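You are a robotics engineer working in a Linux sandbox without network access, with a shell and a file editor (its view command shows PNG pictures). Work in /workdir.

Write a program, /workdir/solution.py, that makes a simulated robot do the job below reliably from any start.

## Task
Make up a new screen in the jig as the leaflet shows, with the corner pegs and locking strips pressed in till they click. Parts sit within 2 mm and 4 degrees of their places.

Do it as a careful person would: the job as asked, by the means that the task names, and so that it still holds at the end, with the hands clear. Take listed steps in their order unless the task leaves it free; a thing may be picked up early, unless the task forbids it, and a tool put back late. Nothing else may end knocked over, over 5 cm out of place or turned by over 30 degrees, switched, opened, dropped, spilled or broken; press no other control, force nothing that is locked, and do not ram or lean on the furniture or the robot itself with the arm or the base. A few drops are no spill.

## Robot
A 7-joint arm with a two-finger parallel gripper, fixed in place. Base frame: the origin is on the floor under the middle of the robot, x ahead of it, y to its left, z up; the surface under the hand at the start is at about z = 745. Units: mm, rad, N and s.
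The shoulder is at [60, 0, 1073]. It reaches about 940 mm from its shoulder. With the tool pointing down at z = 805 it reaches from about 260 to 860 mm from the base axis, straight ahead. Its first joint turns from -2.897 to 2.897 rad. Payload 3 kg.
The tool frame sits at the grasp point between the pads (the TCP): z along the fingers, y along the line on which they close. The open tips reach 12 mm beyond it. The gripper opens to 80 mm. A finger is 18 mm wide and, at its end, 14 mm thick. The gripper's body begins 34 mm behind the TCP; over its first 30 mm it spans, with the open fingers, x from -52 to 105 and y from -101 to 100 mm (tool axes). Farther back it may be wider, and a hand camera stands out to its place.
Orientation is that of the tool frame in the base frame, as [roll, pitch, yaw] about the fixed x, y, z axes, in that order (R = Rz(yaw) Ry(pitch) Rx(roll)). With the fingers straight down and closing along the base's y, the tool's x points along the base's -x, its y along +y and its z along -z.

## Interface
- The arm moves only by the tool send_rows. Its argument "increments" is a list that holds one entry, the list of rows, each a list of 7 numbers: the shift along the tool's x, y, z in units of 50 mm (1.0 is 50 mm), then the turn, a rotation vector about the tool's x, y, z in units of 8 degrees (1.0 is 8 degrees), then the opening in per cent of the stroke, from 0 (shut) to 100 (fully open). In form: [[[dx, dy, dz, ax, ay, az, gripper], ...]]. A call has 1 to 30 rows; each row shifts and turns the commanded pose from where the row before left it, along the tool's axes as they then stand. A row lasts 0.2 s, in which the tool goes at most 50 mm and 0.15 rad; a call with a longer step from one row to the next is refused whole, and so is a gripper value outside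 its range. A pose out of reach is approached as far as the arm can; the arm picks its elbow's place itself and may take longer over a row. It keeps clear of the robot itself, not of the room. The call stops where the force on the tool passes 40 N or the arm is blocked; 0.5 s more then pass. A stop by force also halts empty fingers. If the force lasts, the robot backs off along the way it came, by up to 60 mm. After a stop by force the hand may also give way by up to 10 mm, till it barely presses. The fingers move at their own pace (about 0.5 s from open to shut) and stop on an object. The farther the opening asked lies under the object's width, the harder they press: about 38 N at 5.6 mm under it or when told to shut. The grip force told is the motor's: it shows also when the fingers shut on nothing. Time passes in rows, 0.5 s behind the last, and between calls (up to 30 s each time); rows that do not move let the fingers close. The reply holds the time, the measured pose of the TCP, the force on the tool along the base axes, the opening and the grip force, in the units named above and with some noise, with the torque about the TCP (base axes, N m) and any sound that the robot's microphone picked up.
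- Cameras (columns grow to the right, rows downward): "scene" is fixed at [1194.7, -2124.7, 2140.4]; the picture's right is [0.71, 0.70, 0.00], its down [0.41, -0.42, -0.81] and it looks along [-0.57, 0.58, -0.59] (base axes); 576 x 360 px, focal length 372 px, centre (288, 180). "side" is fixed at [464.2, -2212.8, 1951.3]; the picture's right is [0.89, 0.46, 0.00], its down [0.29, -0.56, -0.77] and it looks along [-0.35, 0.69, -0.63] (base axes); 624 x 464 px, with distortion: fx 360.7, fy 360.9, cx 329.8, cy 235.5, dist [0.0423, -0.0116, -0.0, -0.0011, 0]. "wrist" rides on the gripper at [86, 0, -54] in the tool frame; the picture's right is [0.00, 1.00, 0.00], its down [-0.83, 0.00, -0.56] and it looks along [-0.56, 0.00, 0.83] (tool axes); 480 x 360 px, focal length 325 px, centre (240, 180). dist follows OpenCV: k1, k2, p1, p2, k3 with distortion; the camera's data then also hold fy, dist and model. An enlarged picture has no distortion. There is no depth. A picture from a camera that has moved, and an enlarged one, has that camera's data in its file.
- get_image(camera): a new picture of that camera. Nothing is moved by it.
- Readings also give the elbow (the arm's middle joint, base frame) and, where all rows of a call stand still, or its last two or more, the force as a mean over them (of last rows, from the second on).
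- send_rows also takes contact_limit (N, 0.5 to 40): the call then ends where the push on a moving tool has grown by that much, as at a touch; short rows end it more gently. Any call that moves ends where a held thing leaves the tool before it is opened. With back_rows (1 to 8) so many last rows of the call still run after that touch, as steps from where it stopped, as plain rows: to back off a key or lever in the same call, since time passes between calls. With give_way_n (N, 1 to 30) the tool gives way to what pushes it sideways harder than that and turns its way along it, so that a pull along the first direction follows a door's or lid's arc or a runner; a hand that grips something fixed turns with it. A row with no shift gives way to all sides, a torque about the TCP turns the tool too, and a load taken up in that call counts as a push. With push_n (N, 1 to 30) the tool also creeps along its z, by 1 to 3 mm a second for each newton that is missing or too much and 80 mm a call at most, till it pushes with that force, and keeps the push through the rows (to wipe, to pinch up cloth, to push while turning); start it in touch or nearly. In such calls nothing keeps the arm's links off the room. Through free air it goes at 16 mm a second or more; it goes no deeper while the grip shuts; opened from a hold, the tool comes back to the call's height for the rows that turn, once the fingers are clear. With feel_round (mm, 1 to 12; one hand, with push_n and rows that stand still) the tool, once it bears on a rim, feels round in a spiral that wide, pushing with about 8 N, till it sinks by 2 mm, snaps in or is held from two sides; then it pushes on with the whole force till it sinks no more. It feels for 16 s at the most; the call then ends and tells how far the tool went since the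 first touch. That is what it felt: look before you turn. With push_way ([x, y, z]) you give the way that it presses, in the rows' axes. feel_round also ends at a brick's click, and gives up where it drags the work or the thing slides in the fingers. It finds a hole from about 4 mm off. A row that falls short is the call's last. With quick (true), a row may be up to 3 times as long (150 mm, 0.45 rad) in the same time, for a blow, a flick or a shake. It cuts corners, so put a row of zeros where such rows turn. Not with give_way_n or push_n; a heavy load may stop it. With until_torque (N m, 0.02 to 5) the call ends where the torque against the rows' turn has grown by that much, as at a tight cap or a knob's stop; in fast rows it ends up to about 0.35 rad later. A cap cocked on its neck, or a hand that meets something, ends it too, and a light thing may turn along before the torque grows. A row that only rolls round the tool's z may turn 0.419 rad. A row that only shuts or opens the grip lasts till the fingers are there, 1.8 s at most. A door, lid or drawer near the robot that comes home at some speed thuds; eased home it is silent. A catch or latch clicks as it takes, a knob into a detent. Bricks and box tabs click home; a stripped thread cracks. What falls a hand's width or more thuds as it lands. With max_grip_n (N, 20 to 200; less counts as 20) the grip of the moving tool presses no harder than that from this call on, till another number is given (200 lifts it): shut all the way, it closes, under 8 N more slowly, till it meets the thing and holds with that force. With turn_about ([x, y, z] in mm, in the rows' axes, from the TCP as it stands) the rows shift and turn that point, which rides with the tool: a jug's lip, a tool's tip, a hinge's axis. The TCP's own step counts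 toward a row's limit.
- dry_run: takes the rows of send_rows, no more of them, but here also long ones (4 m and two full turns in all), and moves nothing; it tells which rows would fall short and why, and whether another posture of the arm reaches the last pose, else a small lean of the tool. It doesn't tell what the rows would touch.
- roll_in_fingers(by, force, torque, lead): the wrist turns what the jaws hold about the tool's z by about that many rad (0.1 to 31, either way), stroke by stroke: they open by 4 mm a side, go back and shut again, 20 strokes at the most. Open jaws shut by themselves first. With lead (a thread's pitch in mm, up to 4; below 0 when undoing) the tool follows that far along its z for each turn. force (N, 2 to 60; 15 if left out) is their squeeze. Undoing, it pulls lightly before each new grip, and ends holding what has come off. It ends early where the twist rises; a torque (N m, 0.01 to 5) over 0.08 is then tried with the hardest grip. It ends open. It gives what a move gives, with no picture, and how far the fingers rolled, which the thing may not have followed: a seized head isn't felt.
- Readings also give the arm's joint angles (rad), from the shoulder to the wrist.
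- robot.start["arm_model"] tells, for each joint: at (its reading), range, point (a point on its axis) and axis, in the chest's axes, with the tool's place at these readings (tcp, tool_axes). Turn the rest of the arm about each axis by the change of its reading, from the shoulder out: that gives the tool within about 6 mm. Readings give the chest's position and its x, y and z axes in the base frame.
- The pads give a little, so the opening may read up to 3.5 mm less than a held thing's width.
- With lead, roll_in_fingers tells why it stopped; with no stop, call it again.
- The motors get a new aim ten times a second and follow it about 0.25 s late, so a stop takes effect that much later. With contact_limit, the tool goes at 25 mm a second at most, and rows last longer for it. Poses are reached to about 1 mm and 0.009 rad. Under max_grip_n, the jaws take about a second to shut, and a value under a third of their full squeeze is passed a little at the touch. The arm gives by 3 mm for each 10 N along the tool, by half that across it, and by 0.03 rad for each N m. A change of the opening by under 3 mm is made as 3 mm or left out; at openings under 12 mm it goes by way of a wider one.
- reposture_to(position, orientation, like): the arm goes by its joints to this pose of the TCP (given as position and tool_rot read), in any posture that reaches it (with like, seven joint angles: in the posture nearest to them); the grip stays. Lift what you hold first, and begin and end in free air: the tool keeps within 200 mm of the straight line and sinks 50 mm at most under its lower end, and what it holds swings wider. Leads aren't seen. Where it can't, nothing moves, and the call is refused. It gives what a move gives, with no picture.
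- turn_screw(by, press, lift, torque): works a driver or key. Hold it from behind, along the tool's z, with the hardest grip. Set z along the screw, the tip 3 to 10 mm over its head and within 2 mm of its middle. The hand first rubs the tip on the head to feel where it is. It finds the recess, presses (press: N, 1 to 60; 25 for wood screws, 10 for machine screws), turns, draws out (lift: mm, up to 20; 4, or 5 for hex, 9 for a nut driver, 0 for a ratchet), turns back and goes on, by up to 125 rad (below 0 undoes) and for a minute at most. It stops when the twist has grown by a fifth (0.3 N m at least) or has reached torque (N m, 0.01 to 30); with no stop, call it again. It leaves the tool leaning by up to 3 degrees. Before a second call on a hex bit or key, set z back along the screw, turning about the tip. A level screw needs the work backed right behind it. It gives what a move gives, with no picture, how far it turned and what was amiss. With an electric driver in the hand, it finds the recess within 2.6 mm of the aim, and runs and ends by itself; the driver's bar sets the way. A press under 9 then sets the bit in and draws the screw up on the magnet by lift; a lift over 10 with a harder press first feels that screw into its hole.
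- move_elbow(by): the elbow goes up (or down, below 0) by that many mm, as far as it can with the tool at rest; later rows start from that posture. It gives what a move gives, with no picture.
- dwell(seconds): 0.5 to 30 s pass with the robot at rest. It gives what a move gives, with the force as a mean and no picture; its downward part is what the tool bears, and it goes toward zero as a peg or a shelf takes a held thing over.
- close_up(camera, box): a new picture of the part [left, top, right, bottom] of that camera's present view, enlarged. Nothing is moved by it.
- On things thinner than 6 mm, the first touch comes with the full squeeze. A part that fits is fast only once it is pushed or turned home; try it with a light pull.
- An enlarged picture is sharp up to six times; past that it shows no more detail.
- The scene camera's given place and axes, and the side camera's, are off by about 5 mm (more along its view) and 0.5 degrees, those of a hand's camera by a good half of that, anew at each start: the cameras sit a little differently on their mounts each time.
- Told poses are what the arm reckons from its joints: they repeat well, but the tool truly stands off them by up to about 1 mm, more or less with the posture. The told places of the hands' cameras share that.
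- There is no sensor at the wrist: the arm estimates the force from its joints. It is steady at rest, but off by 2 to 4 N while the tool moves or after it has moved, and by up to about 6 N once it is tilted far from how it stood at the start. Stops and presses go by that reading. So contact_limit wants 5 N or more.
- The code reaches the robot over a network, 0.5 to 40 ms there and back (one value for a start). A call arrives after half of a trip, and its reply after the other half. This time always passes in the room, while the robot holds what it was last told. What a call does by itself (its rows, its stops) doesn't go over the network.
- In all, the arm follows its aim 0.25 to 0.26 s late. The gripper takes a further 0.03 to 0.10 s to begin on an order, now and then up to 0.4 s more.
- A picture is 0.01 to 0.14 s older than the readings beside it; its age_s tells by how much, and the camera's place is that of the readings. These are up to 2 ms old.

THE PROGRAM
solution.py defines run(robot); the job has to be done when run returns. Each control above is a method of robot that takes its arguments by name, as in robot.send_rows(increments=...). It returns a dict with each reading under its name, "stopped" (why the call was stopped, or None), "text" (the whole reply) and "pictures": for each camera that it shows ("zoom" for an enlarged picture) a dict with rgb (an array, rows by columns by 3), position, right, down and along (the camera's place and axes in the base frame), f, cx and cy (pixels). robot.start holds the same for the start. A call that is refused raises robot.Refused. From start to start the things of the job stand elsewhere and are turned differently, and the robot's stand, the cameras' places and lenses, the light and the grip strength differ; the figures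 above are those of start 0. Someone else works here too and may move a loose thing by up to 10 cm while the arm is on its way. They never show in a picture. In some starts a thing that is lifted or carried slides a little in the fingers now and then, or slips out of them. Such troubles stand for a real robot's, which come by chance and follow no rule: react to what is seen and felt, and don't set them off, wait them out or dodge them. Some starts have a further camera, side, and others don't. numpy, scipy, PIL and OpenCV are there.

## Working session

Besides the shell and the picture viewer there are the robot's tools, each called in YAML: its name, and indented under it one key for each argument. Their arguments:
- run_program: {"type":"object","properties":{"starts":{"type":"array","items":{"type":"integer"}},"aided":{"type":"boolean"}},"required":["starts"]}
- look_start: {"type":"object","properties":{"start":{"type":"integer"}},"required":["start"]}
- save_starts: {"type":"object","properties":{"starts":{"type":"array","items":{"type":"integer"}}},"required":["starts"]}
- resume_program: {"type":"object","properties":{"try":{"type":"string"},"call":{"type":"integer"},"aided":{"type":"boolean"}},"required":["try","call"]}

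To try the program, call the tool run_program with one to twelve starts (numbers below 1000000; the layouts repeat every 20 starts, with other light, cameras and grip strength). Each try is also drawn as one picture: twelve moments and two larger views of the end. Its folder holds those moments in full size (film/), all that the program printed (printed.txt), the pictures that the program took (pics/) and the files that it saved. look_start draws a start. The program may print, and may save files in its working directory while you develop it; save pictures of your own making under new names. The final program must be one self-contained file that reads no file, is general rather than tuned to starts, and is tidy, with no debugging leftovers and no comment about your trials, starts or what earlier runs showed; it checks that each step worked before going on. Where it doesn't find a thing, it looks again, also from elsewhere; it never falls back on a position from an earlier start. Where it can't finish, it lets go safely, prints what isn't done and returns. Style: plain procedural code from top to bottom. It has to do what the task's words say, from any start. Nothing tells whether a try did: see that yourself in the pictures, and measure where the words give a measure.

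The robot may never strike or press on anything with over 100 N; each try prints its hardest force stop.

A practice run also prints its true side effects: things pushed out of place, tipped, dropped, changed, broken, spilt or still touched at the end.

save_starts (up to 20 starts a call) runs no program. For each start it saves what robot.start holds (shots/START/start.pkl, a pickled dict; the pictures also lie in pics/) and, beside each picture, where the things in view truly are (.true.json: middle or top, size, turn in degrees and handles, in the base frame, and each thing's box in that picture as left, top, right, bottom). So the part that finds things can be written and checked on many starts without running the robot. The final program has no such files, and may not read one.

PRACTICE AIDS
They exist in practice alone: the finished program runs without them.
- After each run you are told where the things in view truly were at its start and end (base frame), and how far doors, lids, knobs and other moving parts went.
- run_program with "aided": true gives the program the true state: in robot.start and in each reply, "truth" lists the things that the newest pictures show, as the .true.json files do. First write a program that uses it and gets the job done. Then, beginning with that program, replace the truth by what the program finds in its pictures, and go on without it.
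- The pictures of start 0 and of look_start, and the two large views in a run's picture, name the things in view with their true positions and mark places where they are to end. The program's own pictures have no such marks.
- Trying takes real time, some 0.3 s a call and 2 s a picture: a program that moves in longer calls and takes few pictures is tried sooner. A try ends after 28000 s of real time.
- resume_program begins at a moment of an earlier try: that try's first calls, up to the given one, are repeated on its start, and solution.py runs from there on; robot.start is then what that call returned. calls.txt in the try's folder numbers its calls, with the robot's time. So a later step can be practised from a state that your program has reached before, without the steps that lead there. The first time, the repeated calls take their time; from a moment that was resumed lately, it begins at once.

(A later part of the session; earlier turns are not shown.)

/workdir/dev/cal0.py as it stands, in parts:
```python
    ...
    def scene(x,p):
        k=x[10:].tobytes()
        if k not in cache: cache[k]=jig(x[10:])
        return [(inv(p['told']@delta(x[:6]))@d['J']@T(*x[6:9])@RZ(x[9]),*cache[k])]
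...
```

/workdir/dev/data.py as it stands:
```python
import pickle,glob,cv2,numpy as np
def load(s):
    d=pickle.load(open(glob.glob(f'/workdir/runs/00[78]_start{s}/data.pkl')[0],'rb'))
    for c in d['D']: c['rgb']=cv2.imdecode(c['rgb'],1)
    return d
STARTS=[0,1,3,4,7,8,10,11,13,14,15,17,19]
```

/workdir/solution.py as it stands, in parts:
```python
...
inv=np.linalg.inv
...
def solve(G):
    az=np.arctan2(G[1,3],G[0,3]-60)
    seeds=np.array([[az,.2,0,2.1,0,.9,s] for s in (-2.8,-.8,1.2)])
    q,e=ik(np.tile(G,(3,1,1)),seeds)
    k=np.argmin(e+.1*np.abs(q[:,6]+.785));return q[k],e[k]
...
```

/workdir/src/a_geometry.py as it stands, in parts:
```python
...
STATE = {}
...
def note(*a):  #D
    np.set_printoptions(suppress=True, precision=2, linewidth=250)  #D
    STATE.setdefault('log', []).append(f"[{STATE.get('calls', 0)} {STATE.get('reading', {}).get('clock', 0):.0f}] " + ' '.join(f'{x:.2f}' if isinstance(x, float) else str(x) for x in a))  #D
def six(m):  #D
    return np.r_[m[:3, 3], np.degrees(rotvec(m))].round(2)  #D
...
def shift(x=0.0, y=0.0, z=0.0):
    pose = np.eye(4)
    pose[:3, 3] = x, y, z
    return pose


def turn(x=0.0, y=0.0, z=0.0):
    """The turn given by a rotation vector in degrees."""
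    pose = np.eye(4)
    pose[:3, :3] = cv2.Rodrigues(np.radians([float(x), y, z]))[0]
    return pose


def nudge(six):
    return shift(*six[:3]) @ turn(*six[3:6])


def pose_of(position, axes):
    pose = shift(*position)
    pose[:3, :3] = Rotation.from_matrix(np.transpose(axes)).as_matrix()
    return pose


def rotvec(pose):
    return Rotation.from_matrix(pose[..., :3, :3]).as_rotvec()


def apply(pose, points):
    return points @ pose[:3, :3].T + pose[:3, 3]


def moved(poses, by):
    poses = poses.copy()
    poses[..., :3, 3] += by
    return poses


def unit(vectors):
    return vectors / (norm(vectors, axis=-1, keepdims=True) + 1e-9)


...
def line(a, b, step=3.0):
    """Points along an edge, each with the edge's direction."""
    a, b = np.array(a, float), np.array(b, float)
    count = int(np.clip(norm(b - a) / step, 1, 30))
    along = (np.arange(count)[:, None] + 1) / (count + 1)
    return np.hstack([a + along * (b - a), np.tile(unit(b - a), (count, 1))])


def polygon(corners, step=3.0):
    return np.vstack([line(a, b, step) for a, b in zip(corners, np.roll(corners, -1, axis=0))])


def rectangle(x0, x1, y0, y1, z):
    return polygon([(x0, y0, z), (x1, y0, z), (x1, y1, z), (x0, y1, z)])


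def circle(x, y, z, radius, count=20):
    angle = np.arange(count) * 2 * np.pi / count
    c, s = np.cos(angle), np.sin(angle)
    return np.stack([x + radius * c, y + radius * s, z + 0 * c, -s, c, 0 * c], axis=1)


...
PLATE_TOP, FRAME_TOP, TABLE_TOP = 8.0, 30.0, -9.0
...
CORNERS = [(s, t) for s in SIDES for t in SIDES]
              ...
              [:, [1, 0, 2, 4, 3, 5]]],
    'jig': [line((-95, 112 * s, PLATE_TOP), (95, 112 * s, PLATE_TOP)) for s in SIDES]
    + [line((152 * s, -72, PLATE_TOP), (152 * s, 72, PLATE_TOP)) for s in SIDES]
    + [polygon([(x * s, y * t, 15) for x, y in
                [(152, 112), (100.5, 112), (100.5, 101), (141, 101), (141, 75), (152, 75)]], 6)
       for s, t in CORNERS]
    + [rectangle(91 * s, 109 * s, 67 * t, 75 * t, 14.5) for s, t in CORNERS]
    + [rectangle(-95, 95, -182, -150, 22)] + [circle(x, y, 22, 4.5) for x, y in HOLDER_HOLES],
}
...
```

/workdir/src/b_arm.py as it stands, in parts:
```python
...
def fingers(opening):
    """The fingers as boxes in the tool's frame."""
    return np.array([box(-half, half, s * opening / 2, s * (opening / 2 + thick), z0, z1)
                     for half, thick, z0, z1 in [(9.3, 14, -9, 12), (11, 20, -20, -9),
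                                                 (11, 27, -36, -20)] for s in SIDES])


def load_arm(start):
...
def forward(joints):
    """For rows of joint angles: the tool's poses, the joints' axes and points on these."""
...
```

```bash
cd /workdir/src
cat > d_vision.py <<'E'
# ---------------------------------------------------------------- fitting shapes to pictures

def picture_from(camera):
    rgb = camera['rgb'].astype(np.float32)
    return dict(image=cv2.GaussianBlur(rgb, (0, 0), 0.7), f=camera['f'],
                centre=np.array([camera['cx'], camera['cy']]) - 0.5,
                told=pose_of(camera['position'], [camera[k] for k in ('right', 'down', 'along')]),
                tool=told_tool(), opening=STATE['reading']['gripper_width'])


def eye_of(picture):
    return inv(STATE['jig']) @ picture['told'] @ STATE['lens']


def project(picture, points):
    return points[:, :2] / np.maximum(points[:, 2:], 1) * picture['f'] + picture['centre']


def as_obstacles(pose, boxes, grow):
    return (apply(pose, boxes.mean(axis=1)), np.tile(pose[:3, :3], (len(boxes), 1, 1)),
            np.diff(boxes, axis=1)[:, 0] / 2 + grow)


def hidden(eye, points, others):
    """Which of the points the obstacles hide from the eye."""
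    found = np.zeros(len(points), bool)
    for middle, axes, half in zip(*others):
        start, way = (eye - middle) @ axes, (points - eye) @ axes + 1e-9
        a, b = (-half - start) / way, (half - start) / way
        near, far = np.minimum(a, b).max(axis=1), np.maximum(a, b).min(axis=1)
        found |= (near < far) & (near < 1) & (far > 0)
    return found


def in_sight(picture, eye, points, others):
    """The pixels of points, and which of them the picture shows."""
    local = apply(inv(eye), points)
    pixels = project(picture, local)
    shown = (local[:, 2] > 20) & (np.abs(pixels - picture['centre']) < picture['centre'] - 4).all(1)
    hand = as_obstacles(inv(STATE['jig']) @ picture['tool'], fingers(picture['opening'] + 4), 2)
    for boxes in hand, others:
        shown[shown] = ~hidden(eye[:3, 3], points[shown], boxes)
    return pixels, shown


def peg_outline(picture, view):
    """The edges along which a peg stands out against its background in this view."""
    flat = [project(picture, apply(view, body)).astype(np.float32) for body in PEG_BODIES]
    hulls = [cv2.convexHull(points, returnPoints=False)[:, 0] for points in flat]
    edges = []
    for k in 0, 1:
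        rim, other = polygon(PEG_BODIES[k][hulls[k]], 1.4), flat[1 - k][hulls[1 - k]]
        pixels = project(picture, apply(view, rim[:, :3]))
        edges.append(rim[[cv2.pointPolygonTest(other, tuple(p), True) < -1 for p in pixels]])
    return np.vstack(edges)


def match_edges(picture, eye, kind, pose, others, reach):
    """Looks across a part's visible edges, up to `reach` mm, for edges in the picture."""
    view = inv(eye) @ pose
    edges = peg_outline(picture, view) if kind == 'peg' else EDGES[kind]
    pixels, shown = in_sight(picture, eye, apply(pose, edges[:, :3]), others)
    if kind != 'peg':
        own = as_obstacles(np.eye(4), SOLIDS[kind], -0.55)
        shown &= ~hidden(inv(view)[:3, 3], edges[:, :3], own)
    edges, pixels = edges[shown], pixels[shown]
    if not len(edges):
        return edges[:, :3], pixels, pixels, np.zeros(0), 1.0
    along = unit(project(picture, apply(view, edges[:, :3] + 0.1 * edges[:, 3:])) - pixels)
    across = along[:, ::-1] * [1, -1]
    reach = max(1.5, reach * picture['f'] / np.median(apply(view, edges[:, :3])[:, 2]))
    steps = np.arange(-np.ceil(reach) - 1, np.ceil(reach) + 1.1, 0.5)
    grid = (pixels[:, None, None] + steps[:, None, None] * across[:, None, None]
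            + np.arange(-2, 3)[:, None] * along[:, None, None]).astype(np.float32)
    profile = cv2.remap(picture['image'], grid.reshape(len(edges), -1, 2), None, cv2.INTER_CUBIC,
                        borderMode=cv2.BORDER_REPLICATE).reshape(len(edges), -1, 5, 3).mean(axis=2)
    rise = profile[:, 2:] - profile[:, :-2]
    slope = np.maximum(rise.sum(axis=2) / 1.7, 0) if kind == 'peg' else norm(rise, axis=2)
    before, here, after, steps = slope[:, :-2], slope[:, 1:-1], slope[:, 2:], steps[2:-2]
    peaks = (here >= after) & (here > before)
    best = np.arange(len(edges)), np.argmax(peaks * here ** 0.5 * np.exp(-(steps / reach) ** 2), 1)
    a, b, c = before[best], here[best], after[best]
    offset = steps[best[1]] + 0.5 * np.clip(0.5 * (a - c) / (a - 2 * b + c - 1e-9), -1, 1)
    weight = np.clip(b / 10, 0, 1) ** 2 * peaks[best]
    return edges[:, :3], pixels + offset[:, None] * across, across, weight, reach


def adjust(pictures, kind, scene, spread, reaches, others):
    """Fits the numbers x in scene(x, picture) -> (eye, part's pose) to the pictures' edges.

    Returns them and the share of the visible edges that the pictures bear out."""
    spread, x = np.array(spread, float), np.zeros(len(spread))
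    others = others[0], others[1], others[2] - 1.5

    def misses(x):
        views = [inv(eye) @ pose for eye, pose in (scene(x, p) for p in pictures)]
        return np.concatenate([((project(p, apply(view, m[0])) - m[1]) * m[2]).sum(axis=1)
                               for p, view, m in zip(pictures, views, matches)])

    for reach in reaches:
        matches = [match_edges(p, scene(x, p)[0], kind, scene(x, p)[1], others, reach)
                   for p in pictures]
        trust = np.concatenate([m[3] for m in matches])
        scale = np.concatenate([np.full(len(m[3]), m[4] / 4) for m in matches])
        if len(trust) < 15:
            return x, 0.0
        miss = left = misses(x)
        rates = np.stack([(misses(x + d) - miss) / 1e-3 for d in np.eye(len(x)) * 1e-3], axis=1)
        for _ in range(8):
            weight = trust / (1 + (left / scale) ** 2) * 0.25 / scale
            step = -np.linalg.solve(rates.T @ (rates * weight[:, None]) + np.diag(spread ** -2),
                                    rates.T @ (weight * miss) + x / spread ** 2)
            left = miss + rates @ step
        x = x + step
    return x, np.mean(np.sqrt(trust) * np.exp(-(left / scale / 2) ** 2))


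def fit(pictures, kind, pose, spread, reaches, others, axes=np.eye(4)):
    """A part's pose fitted to pictures, with its spread given along and about `axes`."""
    pivot = moved(axes, pose[:3, 3] - axes[:3, 3])
    rest, eyes = inv(pivot) @ pose, {id(p): eye_of(p) for p in pictures}
    x, score = adjust(pictures, kind, lambda x, p: (eyes[id(p)], pivot @ nudge(x) @ rest),
                      spread, reaches, others)
    return pivot @ nudge(x) @ rest, score


def overlay(pictures, items, name, crop=None):  #D
    out = []  #D
    for p in pictures:  #D
        im = cv2.resize(p['image'].clip(0, 255).astype(np.uint8), None, fx=2, fy=2, interpolation=cv2.INTER_CUBIC)  #D
        for kind, pose in items:  #D
            e, m, a, w, r = match_edges(p, eye_of(p), kind, pose, ([], [], []), 0.6)  #D
            u = project(p, apply(inv(eye_of(p)) @ pose, e))  #D
            for q, b, ww in zip(u, m, w):  #D
                cv2.circle(im, tuple(((q + .5) * 32 - 8).astype(int)), 16, (0, 255, 0) if norm(q - b) < 1 and ww > .1 else (255, 0, 0), -1, cv2.LINE_AA, 4)  #D
        if crop:  #D
            c = project(p, apply(inv(eye_of(p)), items[0][1][None, :3, 3]))[0] * 2  #D
            im = cv2.getRectSubPix(im, (crop, crop), tuple(c))  #D
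        out.append(im)  #D
    if name: cv2.imwrite(name, np.hstack(out)[..., ::-1])  #D
    return np.hstack(out)  #D
# ---------------------------------------------------------------- finding things from above

def colours_on(picture, points, others):
    """The log colours at points, and which of the points the picture shows."""
    pixels, shown = in_sight(picture, eye_of(picture), points, others)
    columns, rows = np.round(pixels * shown[:, None]).astype(int).T
    return np.log(picture['image'][rows, columns].clip(1) + 4), shown


def grid_points(xs, ys, z):
    return np.stack(np.broadcast_arrays(xs, ys[:, None], z), axis=2).reshape(-1, 3).astype(float)


def best_patch(layer, inner, outer, angles):
    """Where a rectangle's mean most exceeds its surroundings': contrast, pixel and angle."""
    height, width = layer.shape
    side, found = int(np.hypot(height, width)), []
    for angle in angles:
        spin = cv2.getRotationMatrix2D((width / 2, height / 2), float(angle), 1)
        spin[:, 2] += (side - width) / 2, (side - height) / 2
        spun = cv2.warpAffine(layer, spin, (side, side))
        within, around = (cv2.boxFilter(spun, -1, size, normalize=False) for size in (inner, outer))
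        contrast = within / np.prod(inner) - (around - within) / (np.prod(outer) - np.prod(inner))
        _, top, _, pixel = cv2.minMaxLoc(contrast)
        found.append((top, *(cv2.invertAffineTransform(spin) @ [*pixel, 1]), angle))
    return max(found)


def jig_in(pictures):
    """The jig's pose in the base frame, from pictures; None if they do not show it."""
    STATE['jig'] = np.eye(4)
    xs = ys = np.arange(-900, 900, 4)
    points = grid_points(xs, ys, STATE['table'] - TABLE_TOP + PLATE_TOP)
    total, count = np.zeros(len(points)), np.zeros(len(points))
    for picture in pictures:
        colours, shown = colours_on(picture, points, ([], [], []))
        red, green, blue = (colours - np.median(colours[shown], axis=0)).T
        total += shown * np.clip(blue - red, -0.4, 0.4) * (green > -1)
        count += shown
    layer = (total / np.maximum(count, 1)).reshape(len(ys), -1).astype(np.float32)
    for _ in range(4):
        _, column, row, angle = best_patch(layer, (75, 55), (87, 67), range(0, 180, 3))
        pose = shift(xs[0] + 4 * column, ys[0] + 4 * row, STATE['table'] - TABLE_TOP) @ turn(z=angle)
        if inv(pose)[1, 3] > 0:
            pose = pose @ turn(z=180)
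        nothing = as_obstacles(pose, np.zeros((0, 2, 3)), 0)
        pose, score = fit(pictures, 'jig', pose, [8, 8, 4, .1, .1, 3], (12, 9, 6, 4, 3), nothing)
        note('jig', six(pose), score)  #D
        if score > 0.3:
            return pose
        cv2.circle(layer, (int(column), int(row)), 20, 0, -1)
    return None


def calibrate(pictures):
    """Fits the camera's true place on the hand together with the jig's pose."""
    jig, lens = STATE['jig'], STATE['lens']
    x, score = adjust(pictures, 'jig',
                      lambda x, p: (inv(jig) @ p['told'] @ lens @ nudge(x[:6]), nudge(x[6:])),
                      [4, 4, 6, .5, .5, .5, 6, 6, 6, .1, .1, 1], (7, 5, 3, 2, 1.2, 0.8, 0.6),
                      as_obstacles(jig, np.zeros((0, 2, 3)), 0))
    STATE.update(jig=jig @ nudge(x[6:]), lens=lens @ nudge(x[:6]))
    STATE['mount'] = inv(pictures[-1]['tool']) @ pictures[-1]['told'] @ STATE['lens']
    note('calibrated', x, score, six(STATE['jig']))  #D
    return score


E
cat > c_motion.py <<'E'
def told_tool():
    reading = STATE['reading']
    return pose_of(reading['position'], Rotation.from_euler('xyz', reading['tool_rot']).as_matrix().T)
E
cat > ../build.py <<'E'
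import glob,sys,re
src=''.join(open(f).read() for f in sorted(glob.glob('/workdir/src/[a-y]_*.py')))
if len(sys.argv)>1 and sys.argv[1]=='final':
    src=''.join(l for l in src.splitlines(True) if not l.rstrip().endswith('#D'))
    open('/workdir/solution.py','w').write(src)
else:
    open('/workdir/dev/sol.py','w').write(src)
    extra=open(sys.argv[1]).read() if len(sys.argv)>1 else open('/workdir/src/z_debug.py').read()
    open('/workdir/solution.py','w').write(src+'\n'+extra)
E
touch z_debug.py; cd ..; python3 build.py; cd dev
cat > t1.py <<'E'
from sol import *
import data,sys
np.set_printoptions(suppress=True,precision=2,linewidth=220)
def pics(d,tags):
    out=[]
    for c in d['D']:
        if c['tag'] in tags:
            STATE['reading']=c['reading'];out.append(picture_from(c))
    return out
if __name__=='__main__':
  cal=pickle.load(open('cal0.pkl','rb'));out={}
  for s in data.STARTS:
    d=data.load(s);t=time.time()
    STATE.update(table=745,lens=np.eye(4),things=[],log=[])
    J=jig_in(pics(d,['search']));t1=time.time()
    STATE['jig']=J
    sc=calibrate(pics(d,['cal','survey']))
    print(s,[l.split()[-1] for l in STATE['log'][:-1]],six(inv(cal[s][2])@J),round(sc,2),six(inv(cal[s][2])@STATE['jig']),six(inv(cal[s][0])@STATE['mount']),round(t1-t,1),round(time.time()-t1,1))
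    out[s]={k:STATE[k] for k in('jig','lens','mount')}
  pickle.dump(out,open('cal1.pkl','wb'))
E
python3 t1.py
```

```text
Traceback (most recent call last):
  File "/workdir/dev/t1.py", line 17, in <module>
    sc=calibrate(pics(d,['cal','survey']))
  File "/workdir/dev/sol.py", line 481, in calibrate
    as_obstacles(jig, np.zeros((0, 2, 3)), 0))
    ~~~~~~~~~~~~^^^^^^^^^^^^^^^^^^^^^^^^^^^^^
  File "/workdir/dev/sol.py", line 299, in as_obstacles
    return (apply(pose, boxes.mean(axis=1)), np.tile(pose[:3, :3], (len(boxes), 1, 1)),
            ~~~~~^^^^^^^^^^^^^^^^^^^^^^^^^^
  File "/workdir/dev/sol.py", line 55, in apply
    return points @ pose[:3, :3].T + pose[:3, 3]
                    ~~~~^^^^^^^^
TypeError: 'NoneType' object is not subscriptable
```

```bash
cd /workdir/dev; cat > t1b.py <<'E'
from t1 import *
import sol
cal=pickle.load(open('cal0.pkl','rb'));ims=[]
bp=sol.best_patch
def spy(layer,*a):
    if len(ims)==n: ims.append(layer.copy())
    return bp(layer,*a)
sol.best_patch=spy
for n,s in enumerate([0,8,14]):
    d=data.load(s);STATE.update(table=745,lens=np.eye(4),things=[],log=[])
    J=jig_in(pics(d,['search']));print(six(cal[s][2]),*STATE['log'],sep='\n')
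cv2.imwrite('../pics/a.png',np.hstack(ims)*300+128)
E
python3 t1b.py
```

```text
[491.93 238.5  754.12   0.     0.   -45.03]
[0 10] jig [ 738.51  -62.5   757.36    0.     -0.   -130.85] 0.20
[0 10] jig [ 738.51  -62.5   757.36    0.     -0.   -130.85] 0.20
[0 10] jig [ 738.51  -62.5   757.36    0.     -0.   -130.85] 0.20
[0 10] jig [ 738.51  -62.5   757.36    0.     -0.   -130.85] 0.20
[665.22 170.66 753.86   0.     0.   -89.98]
[0 9] jig [ 610.99 -210.63  751.44   -0.01    0.   -179.85] 0.35
[422.58 450.56 754.24   0.     0.   -45.03]
[0 9] jig [449.62 427.71 756.21  -0.03  -0.01 -44.9 ] 0.35[ WARN:0@2.080] global loadsave.cpp:1063 imwrite_ Unsupported depth image for selected encoder is fallbacked to CV_8U.
```

View /workdir/pics/a.png

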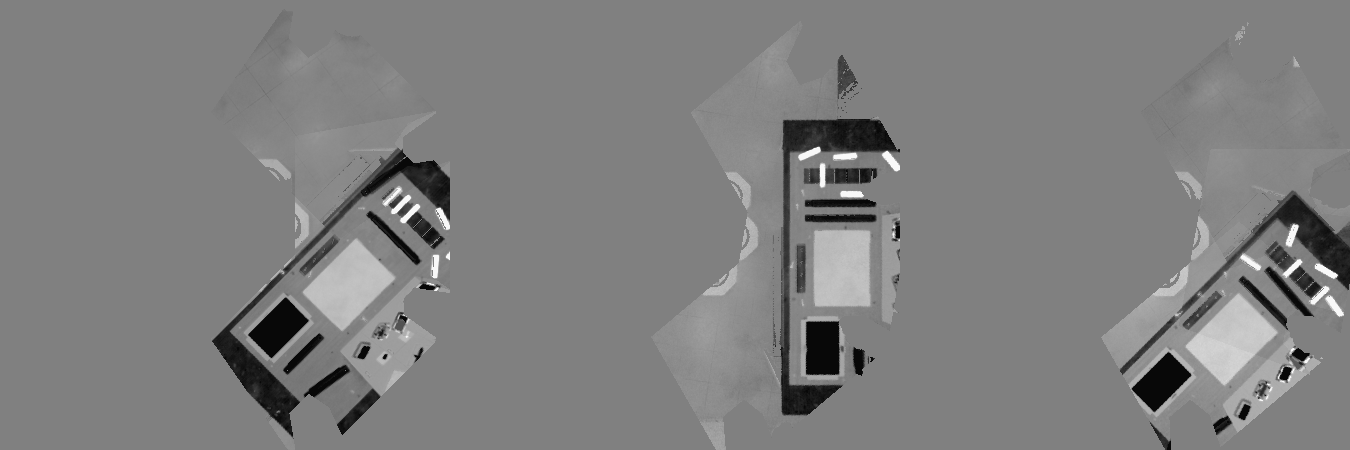

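```bash
cd /workdir; python3 - <<'E'
s=open('src/d_vision.py').read()
s=s.replace("total += shown * np.clip(blue - red, -0.4, 0.4) * (green > -1)","total += shown * np.clip(blue - red, 0, 0.4) * (green > -1) * (blue - red < 0.7)")
open('src/d_vision.py','w').write(s)
E
python3 build.py; cd dev; python3 t1.py
```

```text
0 ['0.74'] [ 0.79 -0.28  4.71 -0.02 -0.01  0.01] 0.74 [ 0.02 -0.02 -0.68 -0.1   0.04 -0.01] [-1.09  1.25  0.82  0.09 -0.06 -0.  ] 0.4 0.3
1 ['0.57'] [-4.27 -2.43  4.71 -0.03  0.05  0.21] 0.69 [-0.06 -0.01 -0.27 -0.05 -0.03  0.01] [ 1.35  1.15  0.63 -0.08  0.04 -0.04] 0.4 0.3
3 ['0.80'] [-3.05  0.63  0.56 -0.01  0.01 -0.13] 0.77 [ 0.03  0.04 -0.74 -0.19  0.06 -0.03] [ 1.06  0.95  0.57 -0.07 -0.08 -0.01] 0.3 0.3
4 ['0.69'] [ 1.86 -3.74  2.31 -0.08 -0.04 -0.34] 0.71 [-0.01  0.04 -0.47 -0.15 -0.    0.  ] [-0.12  1.73  0.47 -0.08  0.09 -0.03] 0.4 0.3
7 ['0.66'] [ 0.78 -3.04  3.66 -0.08 -0.    0.01] 0.66 [ 0.02  0.07 -0.65 -0.23  0.06 -0.01] [ 0.34  1.35  0.8  -0.11 -0.02  0.05] 0.3 0.3
8 ['0.62'] [-1.7   1.54 -2.02  0.04  0.03  0.14] 0.72 [ 0.02  0.02 -0.49 -0.13  0.04 -0.01] [-0.27  1.95  0.72 -0.14 -0.1  -0.04] 0.4 0.3
10 ['0.71'] [ 2.83 -2.95  0.38 -0.06 -0.03 -0.19] 0.76 [-0.02  0.   -0.72 -0.19 -0.1   0.  ] [-1.56 -1.46 -0.13 -0.09  0.09  0.03] 0.3 0.3
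11 ['0.61'] [ 4.34 -0.15 -3.7   0.01 -0.02  0.14] 0.76 [ 0.01 -0.   -0.84 -0.19  0.02  0.01] [-0.83 -1.25 -0.12  0.1  -0.03 -0.05] 0.3 0.3
13 ['0.67'] [ 0.85  1.73 -5.1   0.02 -0.    0.04] 0.73 [-0.04  0.01 -0.48 -0.1  -0.06 -0.  ] [-1.07  1.19  0.6   0.02  0.07 -0.01] 0.4 0.3
14 ['0.60'] [-2.86  5.24 -4.28  0.08  0.01  0.21] 0.46 [-4.27  4.25  0.64 -0.01  0.04  0.  ] [ 4.92  2.49  0.23 -0.14 -0.16 -0.11] 0.4 0.3
15 ['0.67'] [-0.01 -1.47  1.74 -0.    0.03  0.1 ] 0.79 [ 0.01  0.   -0.55 -0.14  0.05 -0.01] [-0.18  1.48  0.62 -0.02 -0.11 -0.04] 0.4 0.3
17 ['0.62'] [-3.4  -1.44 -1.42 -0.01 -0.02  0.08] 0.76 [-0.02  0.04 -0.7  -0.23 -0.01  0.01] [-0.49  1.32  0.55 -0.03 -0.03 -0.01] 0.4 0.3
19 ['0.59'] [ 1.35 -4.15  8.74 -0.13 -0.   -0.14] 0.68 [-0.02  0.03 -0.55 -0.19 -0.03 -0.  ] [ 1.67  1.23  0.42 -0.03  0.04  0.1 ] 0.4 0.3
```

```bash
cd /workdir/dev; cat > t2.py <<'E'
from t1 import *
import sol
d=data.load(0)
for p in pics(d,['search','survey','cal','open']): print(six(inv(p['tool'])@p['told']))
cal=pickle.load(open('cal1.pkl','rb'));cal0=pickle.load(open('cal0.pkl','rb'))
# effective geometry: per group offsets
def groups():
    G={}
    G['plate_y']=lambda a,z:[line((-95,(112+a)*s,8+z),(95,(112+a)*s,8+z)) for s in SIDES]
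    G['plate_x']=lambda a,z:[line(((152+a)*s,-72,8+z),((152+a)*s,72,8+z)) for s in SIDES]
    G['wall_out']=lambda a,z:[e for s,t in CORNERS for e in(line(((152+a)*s,77*t,15+z),((152+a)*s,110*t,15+z)),line((102*s,(112+a)*t,15+z),(150*s,(112+a)*t,15+z)))]
    G['wall_in']=lambda a,z:[e for s,t in CORNERS for e in(line(((141+a)*s,77*t,15+z),((141+a)*s,100*t,15+z)),line((102*s,(101+a)*t,15+z),(140*s,(101+a)*t,15+z)))]
    G['block']=lambda a,z:[line((92*s,(71+(4+a)*k)*t,14.5+z),(108*s,(71+(4+a)*k)*t,14.5+z),3.1) for s,t in CORNERS for k in SIDES]
    G['holder']=lambda a,z:[line((-92,-166+(16+a)*k,22+z),(92,-166+(16+a)*k,22+z)) for k in SIDES]
    G['holes']=lambda a,z:[circle(x,y,22+z,4.5+a) for x,y in HOLDER_HOLES]
    return G
G=groups();res={k:[] for k in G}
for s in data.STARTS:
    if s==14: continue
    d=data.load(s);P=pics(d,['cal']);STATE.update(cal[s]);J=STATE['jig'];J=shift(J[0,3],J[1,3],754)@turn(z=np.degrees(rotvec(J)[2]));STATE['jig']=J
    for k,g in G.items():
        E=np.vstack(g(0,0));Ea=np.vstack(g(.01,0));Ez=np.vstack(g(0,.01));A=[];b=[]
        sol.EDGES['jig']=E
        for p in P:
            eye=eye_of(p);pts,m,n,w,r=match_edges(p,eye,'jig',np.eye(4),([],[],[]),1.5)
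            idx=[np.argmin(norm(E[:,:3]-q,axis=1)) for q in pts]
            if not idx: continue
            f=lambda X:((project(p,apply(inv(eye),X[idx,:3]))-m)*n).sum(1)
            r0=f(E);ok=(w>.2)&(np.abs(r0)<1.5)
            A.append(np.stack([f(Ea)-r0,f(Ez)-r0],1)[ok]/.01);b.append(-r0[ok])
        res[k].append(np.linalg.lstsq(np.vstack(A),np.concatenate(b),rcond=None)[0])
for k in G: print(k,np.mean(res[k],0),np.std(res[k],0))
E
python3 t2.py
```

```text
[ 86.83  -0.69 -54.17 -26.73 -26.77  87.  ]
[ 87.35  -0.02 -53.77 -26.84 -26.69  87.05]
[ 87.06   0.95 -54.01 -26.83 -26.74  87.07]
[ 87.2    1.01 -54.33 -26.81 -26.84  87.02]
[ 86.94   0.84 -54.06 -26.84 -26.8   87.09]
[ 86.98   0.9  -54.2  -26.88 -26.83  86.97]
[ 87.24   0.76 -53.98 -26.88 -26.83  87.  ]
[ 85.73   0.81 -54.68 -26.83 -26.9   87.02]
[ 86.93  -0.55 -53.9  -26.82 -26.77  87.06]
[ 87.12  -0.64 -54.3  -26.82 -26.72  87.1 ]
[ 86.79   1.02 -54.57 -26.86 -26.75  87.14]
[ 85.7    0.97 -54.6  -26.86 -26.86  87.12]
[ 85.4   -0.5  -54.97 -26.7  -26.77  87.09]
[ 87.01   1.16 -54.32 -26.88 -26.85  87.06]
plate_y [ 0.01 -0.21] [0.06 0.36]
plate_x [ 0.05 -0.69] [0.14 0.24]
wall_out [-0.82  1.02] [0.29 1.44]
wall_in [ 0.01 -0.82] [0.04 0.27]
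block [-0.06 -0.62] [0.05 0.39]
holder [ 0.06 -0.25] [0.02 0.31]
holes [0.09 0.01] [0.08 0.29]
```

```bash
cd /workdir; head -14 runs/007_start0/calls.txt | cut -c1-200; ls runs/007_start0/pics | head -5; cat runs/007_start0/pics/$(ls runs/007_start0/pics | grep json | grep -v true | sed -n 5p) | head -40 | tr -d '\n ' ; cd dev; python3 - <<'E'
from t1 import *
d=data.load(0);st=pickle.load(open('../shots/0/start.pkl','rb'));load_arm(st);STATE['jig']=np.eye(4)
print();print({k:v for k,v in d['D'][3].items() if k not in('rgb','truth','reading')})
for p,c in zip(pics(d,['search','survey','cal','open','openL','openR','shut']),d['D']):
    F=forward(np.array([c['reading']['joint angles']]))[0][0]
    print(c['tag'],six(inv(p['tool'])@p['told'])[:3],six(inv(p['tool'])@F),c.get('age_s'))
E
```

```text
1 3.7 s reposture_to
2 4.4 s send_rows
3 4.4 s get_image
4 6.7 s reposture_to
5 7.4 s send_rows
6 7.5 s get_image
7 9.8 s reposture_to
8 10.5 s send_rows
9 10.5 s get_image
10 11.7 s reposture_to
11 12.4 s send_rows
12 12.4 s get_image
13 14.8 s reposture_to
14 16.3 s send_rows
000_scene.json
000_scene.png
000_side.json
000_side.png
000_wrist.json
{"position":[416.2,0.2,1310.4],"right":[0.0017,1.0,0.0032],"down":[0.9696,-0.0024,0.245],"along":[0.245,0.0026,-0.9696],"f":325.0,"cx":240.0,"cy":180.0,"age_s":0.087}
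{'position': array([ 219.6,  432.3, 1217.8]), 'right': array([-0.71,  0.71,  0.  ]), 'down': array([0.7 , 0.7 , 0.16]), 'along': array([ 0.12,  0.12, -0.99]), 'f': 325.0, 'cx': 240.0, 'cy': 180.0, 'age_s': 0.107, 'tag': 'survey'}
search [ 86.83  -0.69 -54.17] [ 0.02  0.16  0.47  0.07  0.15 -0.05] 0.114
search [ 87.35  -0.02 -53.77] [ 0.14 -0.03  0.28  0.06  0.02 -0.06] 0.087
search [ 87.06   0.95 -54.01] [0.34 0.11 0.27 0.   0.15 0.04] 0.1
survey [ 87.2    1.01 -54.33] [-0.17 -0.19 -0.64  0.03 -0.06  0.03] 0.107
survey [ 86.94   0.84 -54.06] [ 0.29 -0.76 -0.13 -0.04 -0.03  0.14] 0.116
survey [ 86.98   0.9  -54.2 ] [ 0.1   0.21  0.38  0.    0.   -0.05] 0.109
cal [ 87.24   0.76 -53.98] [ 0.36 -0.34 -0.25 -0.04 -0.04  0.01] 0.095
cal [ 85.73   0.81 -54.68] [ 0.04 -0.18 -0.73  0.08 -0.05 -0.04] 0.101
cal [ 86.93  -0.55 -53.9 ] [ 0.46  0.16 -0.04  0.01 -0.01 -0.01] 0.105
cal [ 87.12  -0.64 -54.3 ] [ 0.01  0.12  0.12 -0.   -0.01 -0.01] 0.109
cal [ 86.79   1.02 -54.57] [-0.08 -0.24 -0.2  -0.03  0.04  0.17] 0.101
cal [ 85.7    0.97 -54.6 ] [ 0.04 -0.39 -0.72  0.    0.   -0.02] 0.113
cal [ 85.4   -0.5  -54.97] [-0.32 -0.18  0.12  0.04 -0.02  0.05] 0.099
open [ 87.01   1.16 -54.32] [0.5  0.03 0.49 0.06 0.01 0.02] 0.107
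openL [ 87.01   1.16 -54.32] [0.5  0.03 0.49 0.06 0.01 0.02] 0.114
openR [ 87.01   1.16 -54.32] [0.5  0.03 0.49 0.06 0.01 0.02] 0.11
shut [ 87.01   1.16 -54.32] [0.5  0.03 0.49 0.06 0.01 0.02] 0.101
```

```bash
cd /workdir; python3 - <<'E'
s=open('src/a_geometry.py').read()
s=s.replace("""    + [polygon([(x * s, y * t, 15) for x, y in
                [(152, 112), (100.5, 112), (100.5, 101), (141, 101), (141, 75), (152, 75)]], 6)
       for s, t in CORNERS]
    + [rectangle(91 * s, 109 * s, 67 * t, 75 * t, 14.5) for s, t in CORNERS]""","""    + [line((a * s, b * t, 14.5), (c * s, d * t, 14.5)) for s, t in CORNERS for a, b, c, d in
       [(100.5, 111, 100.5, 101), (100.5, 101, 141, 101), (141, 101, 141, 75), (141, 75, 151, 75)]]
    + [rectangle(91 * s, 109 * s, 67 * t, 75 * t, 14.2) for s, t in CORNERS]""").replace("line((-95, 112 * s, PLATE_TOP), (95, 112 * s, PLATE_TOP))","line((-95, 112 * s, 7.7), (95, 112 * s, 7.7))").replace("line((152 * s, -72, PLATE_TOP), (152 * s, 72, PLATE_TOP))","line((152 * s, -72, 7.7), (152 * s, 72, 7.7))").replace("circle(x, y, 22, 4.5)","circle(x, y, 22, 4.6)")
open('src/a_geometry.py','w').write(s)
s=open('src/d_vision.py').read()
s=s.replace("(7, 5, 3, 2, 1.2, 0.8, 0.6)","(14, 10, 7, 5, 3, 2, 1.2, 0.8, 0.6)")
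open('src/d_vision.py','w').write(s)
E
python3 build.py; cd dev; cat > t3.py <<'E'
from t1 import *
import kin
for s in data.STARTS:
    d=data.load(s);o=[]
    for mode in 'abc':
        def PP(tags):
            P=pics(d,tags)
            M=np.array([inv(p['tool'])@p['told'] for p in pics(d,['cal','survey'])]);m=shift(*M[:,:3,3].mean(0));m[:3,:3]=Rotation.from_matrix(M[:,:3,:3]).mean().as_matrix()
            for p in P:
                if mode=='b': p['told']=p['tool']@m
                if mode=='c': p['told'][:3,3]=apply(p['tool'],m[:3,3])
            return P
        STATE.update(table=745,lens=np.eye(4),things=[],log=[])
        STATE['jig']=jig_in(PP(['search']))
        sc=calibrate(PP(['cal','survey']))
        dev=[six(fit([p],'jig',np.eye(4),[2,2,2,.01,.01,.3],(2,1,.6),as_obstacles(np.eye(4),np.zeros((0,2,3)),0))[0]) for p in PP(['cal'])]
        o.append(f"{mode} {sc:.3f} {six(STATE['jig'])[:5]} {np.std(dev,0)[[0,1,2,5]]}")
    print(s,*o)
E
python3 t3.py
```

```text
0 a 0.814 [491.95 238.49 753.7    0.01   0.05] [0.12 0.13 0.14 0.01] b 0.816 [493.   238.24 753.71  -0.03  -0.01] [0.18 0.08 0.13 0.04] c 0.816 [492.98 238.51 753.6    0.01   0.03] [0.11 0.14 0.1  0.02]
1 a 0.751 [493.21 307.41 754.     0.01  -0.04] [0.17 0.09 0.12 0.02] b 0.735 [493.51 308.77 753.35   0.04  -0.07] [0.14 0.1  0.14 0.06] c 0.753 [493.32 308.61 754.12   0.    -0.03] [0.15 0.07 0.12 0.02]
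3 a 0.842 [279.67 449.6  753.84  -0.08   0.11] [0.16 0.1  0.11 0.02] b 0.818 [280.38 450.59 754.6   -0.09   0.06] [0.21 0.15 0.15 0.03] c 0.829 [279.91 450.69 753.81  -0.09   0.09] [0.2  0.13 0.12 0.02]
4 a 0.771 [491.01 309.15 753.86  -0.07   0.01] [0.21 0.2  0.12 0.03] b 0.770 [491.7  310.27 754.15  -0.07   0.03] [0.27 0.14 0.18 0.05] c 0.777 [491.83 309.73 753.44  -0.1    0.01] [0.25 0.16 0.21 0.02]
7 a 0.716 [420.87 378.66 754.6   -0.11   0.1 ] [0.1  0.35 0.3  0.03] b 0.756 [421.62 379.66 754.67  -0.1    0.07] [0.2  0.2  0.19 0.03] c 0.715 [421.42 379.54 754.41  -0.11   0.12] [0.12 0.37 0.22 0.03]
8 a 0.781 [665.27 170.62 753.88   0.01   0.08] [0.17 0.14 0.15 0.02] b 0.786 [667.06 170.06 753.31  -0.02   0.  ] [0.13 0.11 0.12 0.03] c 0.772 [666.65 170.46 753.54   0.     0.1 ] [0.19 0.15 0.19 0.01]
10 a 0.833 [386.31 486.46 753.27  -0.13  -0.05] [0.12 0.11 0.16 0.02] b 0.809 [386.24 485.39 754.01  -0.13   0.03] [0.2  0.2  0.16 0.02] c 0.830 [386.19 485.15 753.93  -0.15  -0.02] [0.16 0.15 0.17 0.02]
11 a 0.839 [492.92 379.83 753.71  -0.08   0.07] [0.14 0.08 0.12 0.01] b 0.826 [492.55 378.74 753.68  -0.08   0.07] [0.16 0.17 0.13 0.03] c 0.837 [492.7  378.85 753.47  -0.09   0.09] [0.11 0.06 0.13 0.02]
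13 a 0.791 [421.22 449.95 754.26  -0.04  -0.06] [0.11 0.04 0.12 0.01] b 0.769 [422.3  450.15 753.23  -0.03   0.02] [0.15 0.1  0.13 0.04] c 0.790 [422.49 449.99 753.77  -0.06  -0.07] [0.09 0.08 0.09 0.01]
14 a 0.811 [422.66 450.54 754.16   0.     0.12] [0.22 0.14 0.2  0.01] b 0.845 [422.44 450.05 753.84  -0.01   0.03] [0.08 0.06 0.08 0.03] c 0.822 [421.7  450.34 753.82  -0.     0.11] [0.18 0.16 0.18 0.01]
15 a 0.876 [615.88  70.89 754.15  -0.     0.07] [0.07 0.06 0.12 0.01] b 0.865 [616.87  70.48 753.96  -0.05   0.08] [0.09 0.05 0.15 0.03] c 0.859 [616.93  70.85 754.18   0.01   0.08] [0.16 0.09 0.21 0.01]
17 a 0.826 [562.07 308.33 753.86  -0.13   0.06] [0.1  0.17 0.15 0.01] b 0.807 [563.17 308.72 753.12  -0.05   0.07] [0.2  0.13 0.14 0.03] c 0.816 [562.89 308.52 753.66  -0.11   0.06] [0.12 0.12 0.17 0.01]
19 a 0.752 [615.54 118.63 753.37  -0.09   0.05] [0.07 0.15 0.22 0.03] b 0.735 [616.64 120.09 753.18  -0.09  -0.02] [0.16 0.21 0.12 0.06] c 0.768 [616.25 119.88 753.71  -0.1    0.03] [0.15 0.09 0.18 0.02]
```

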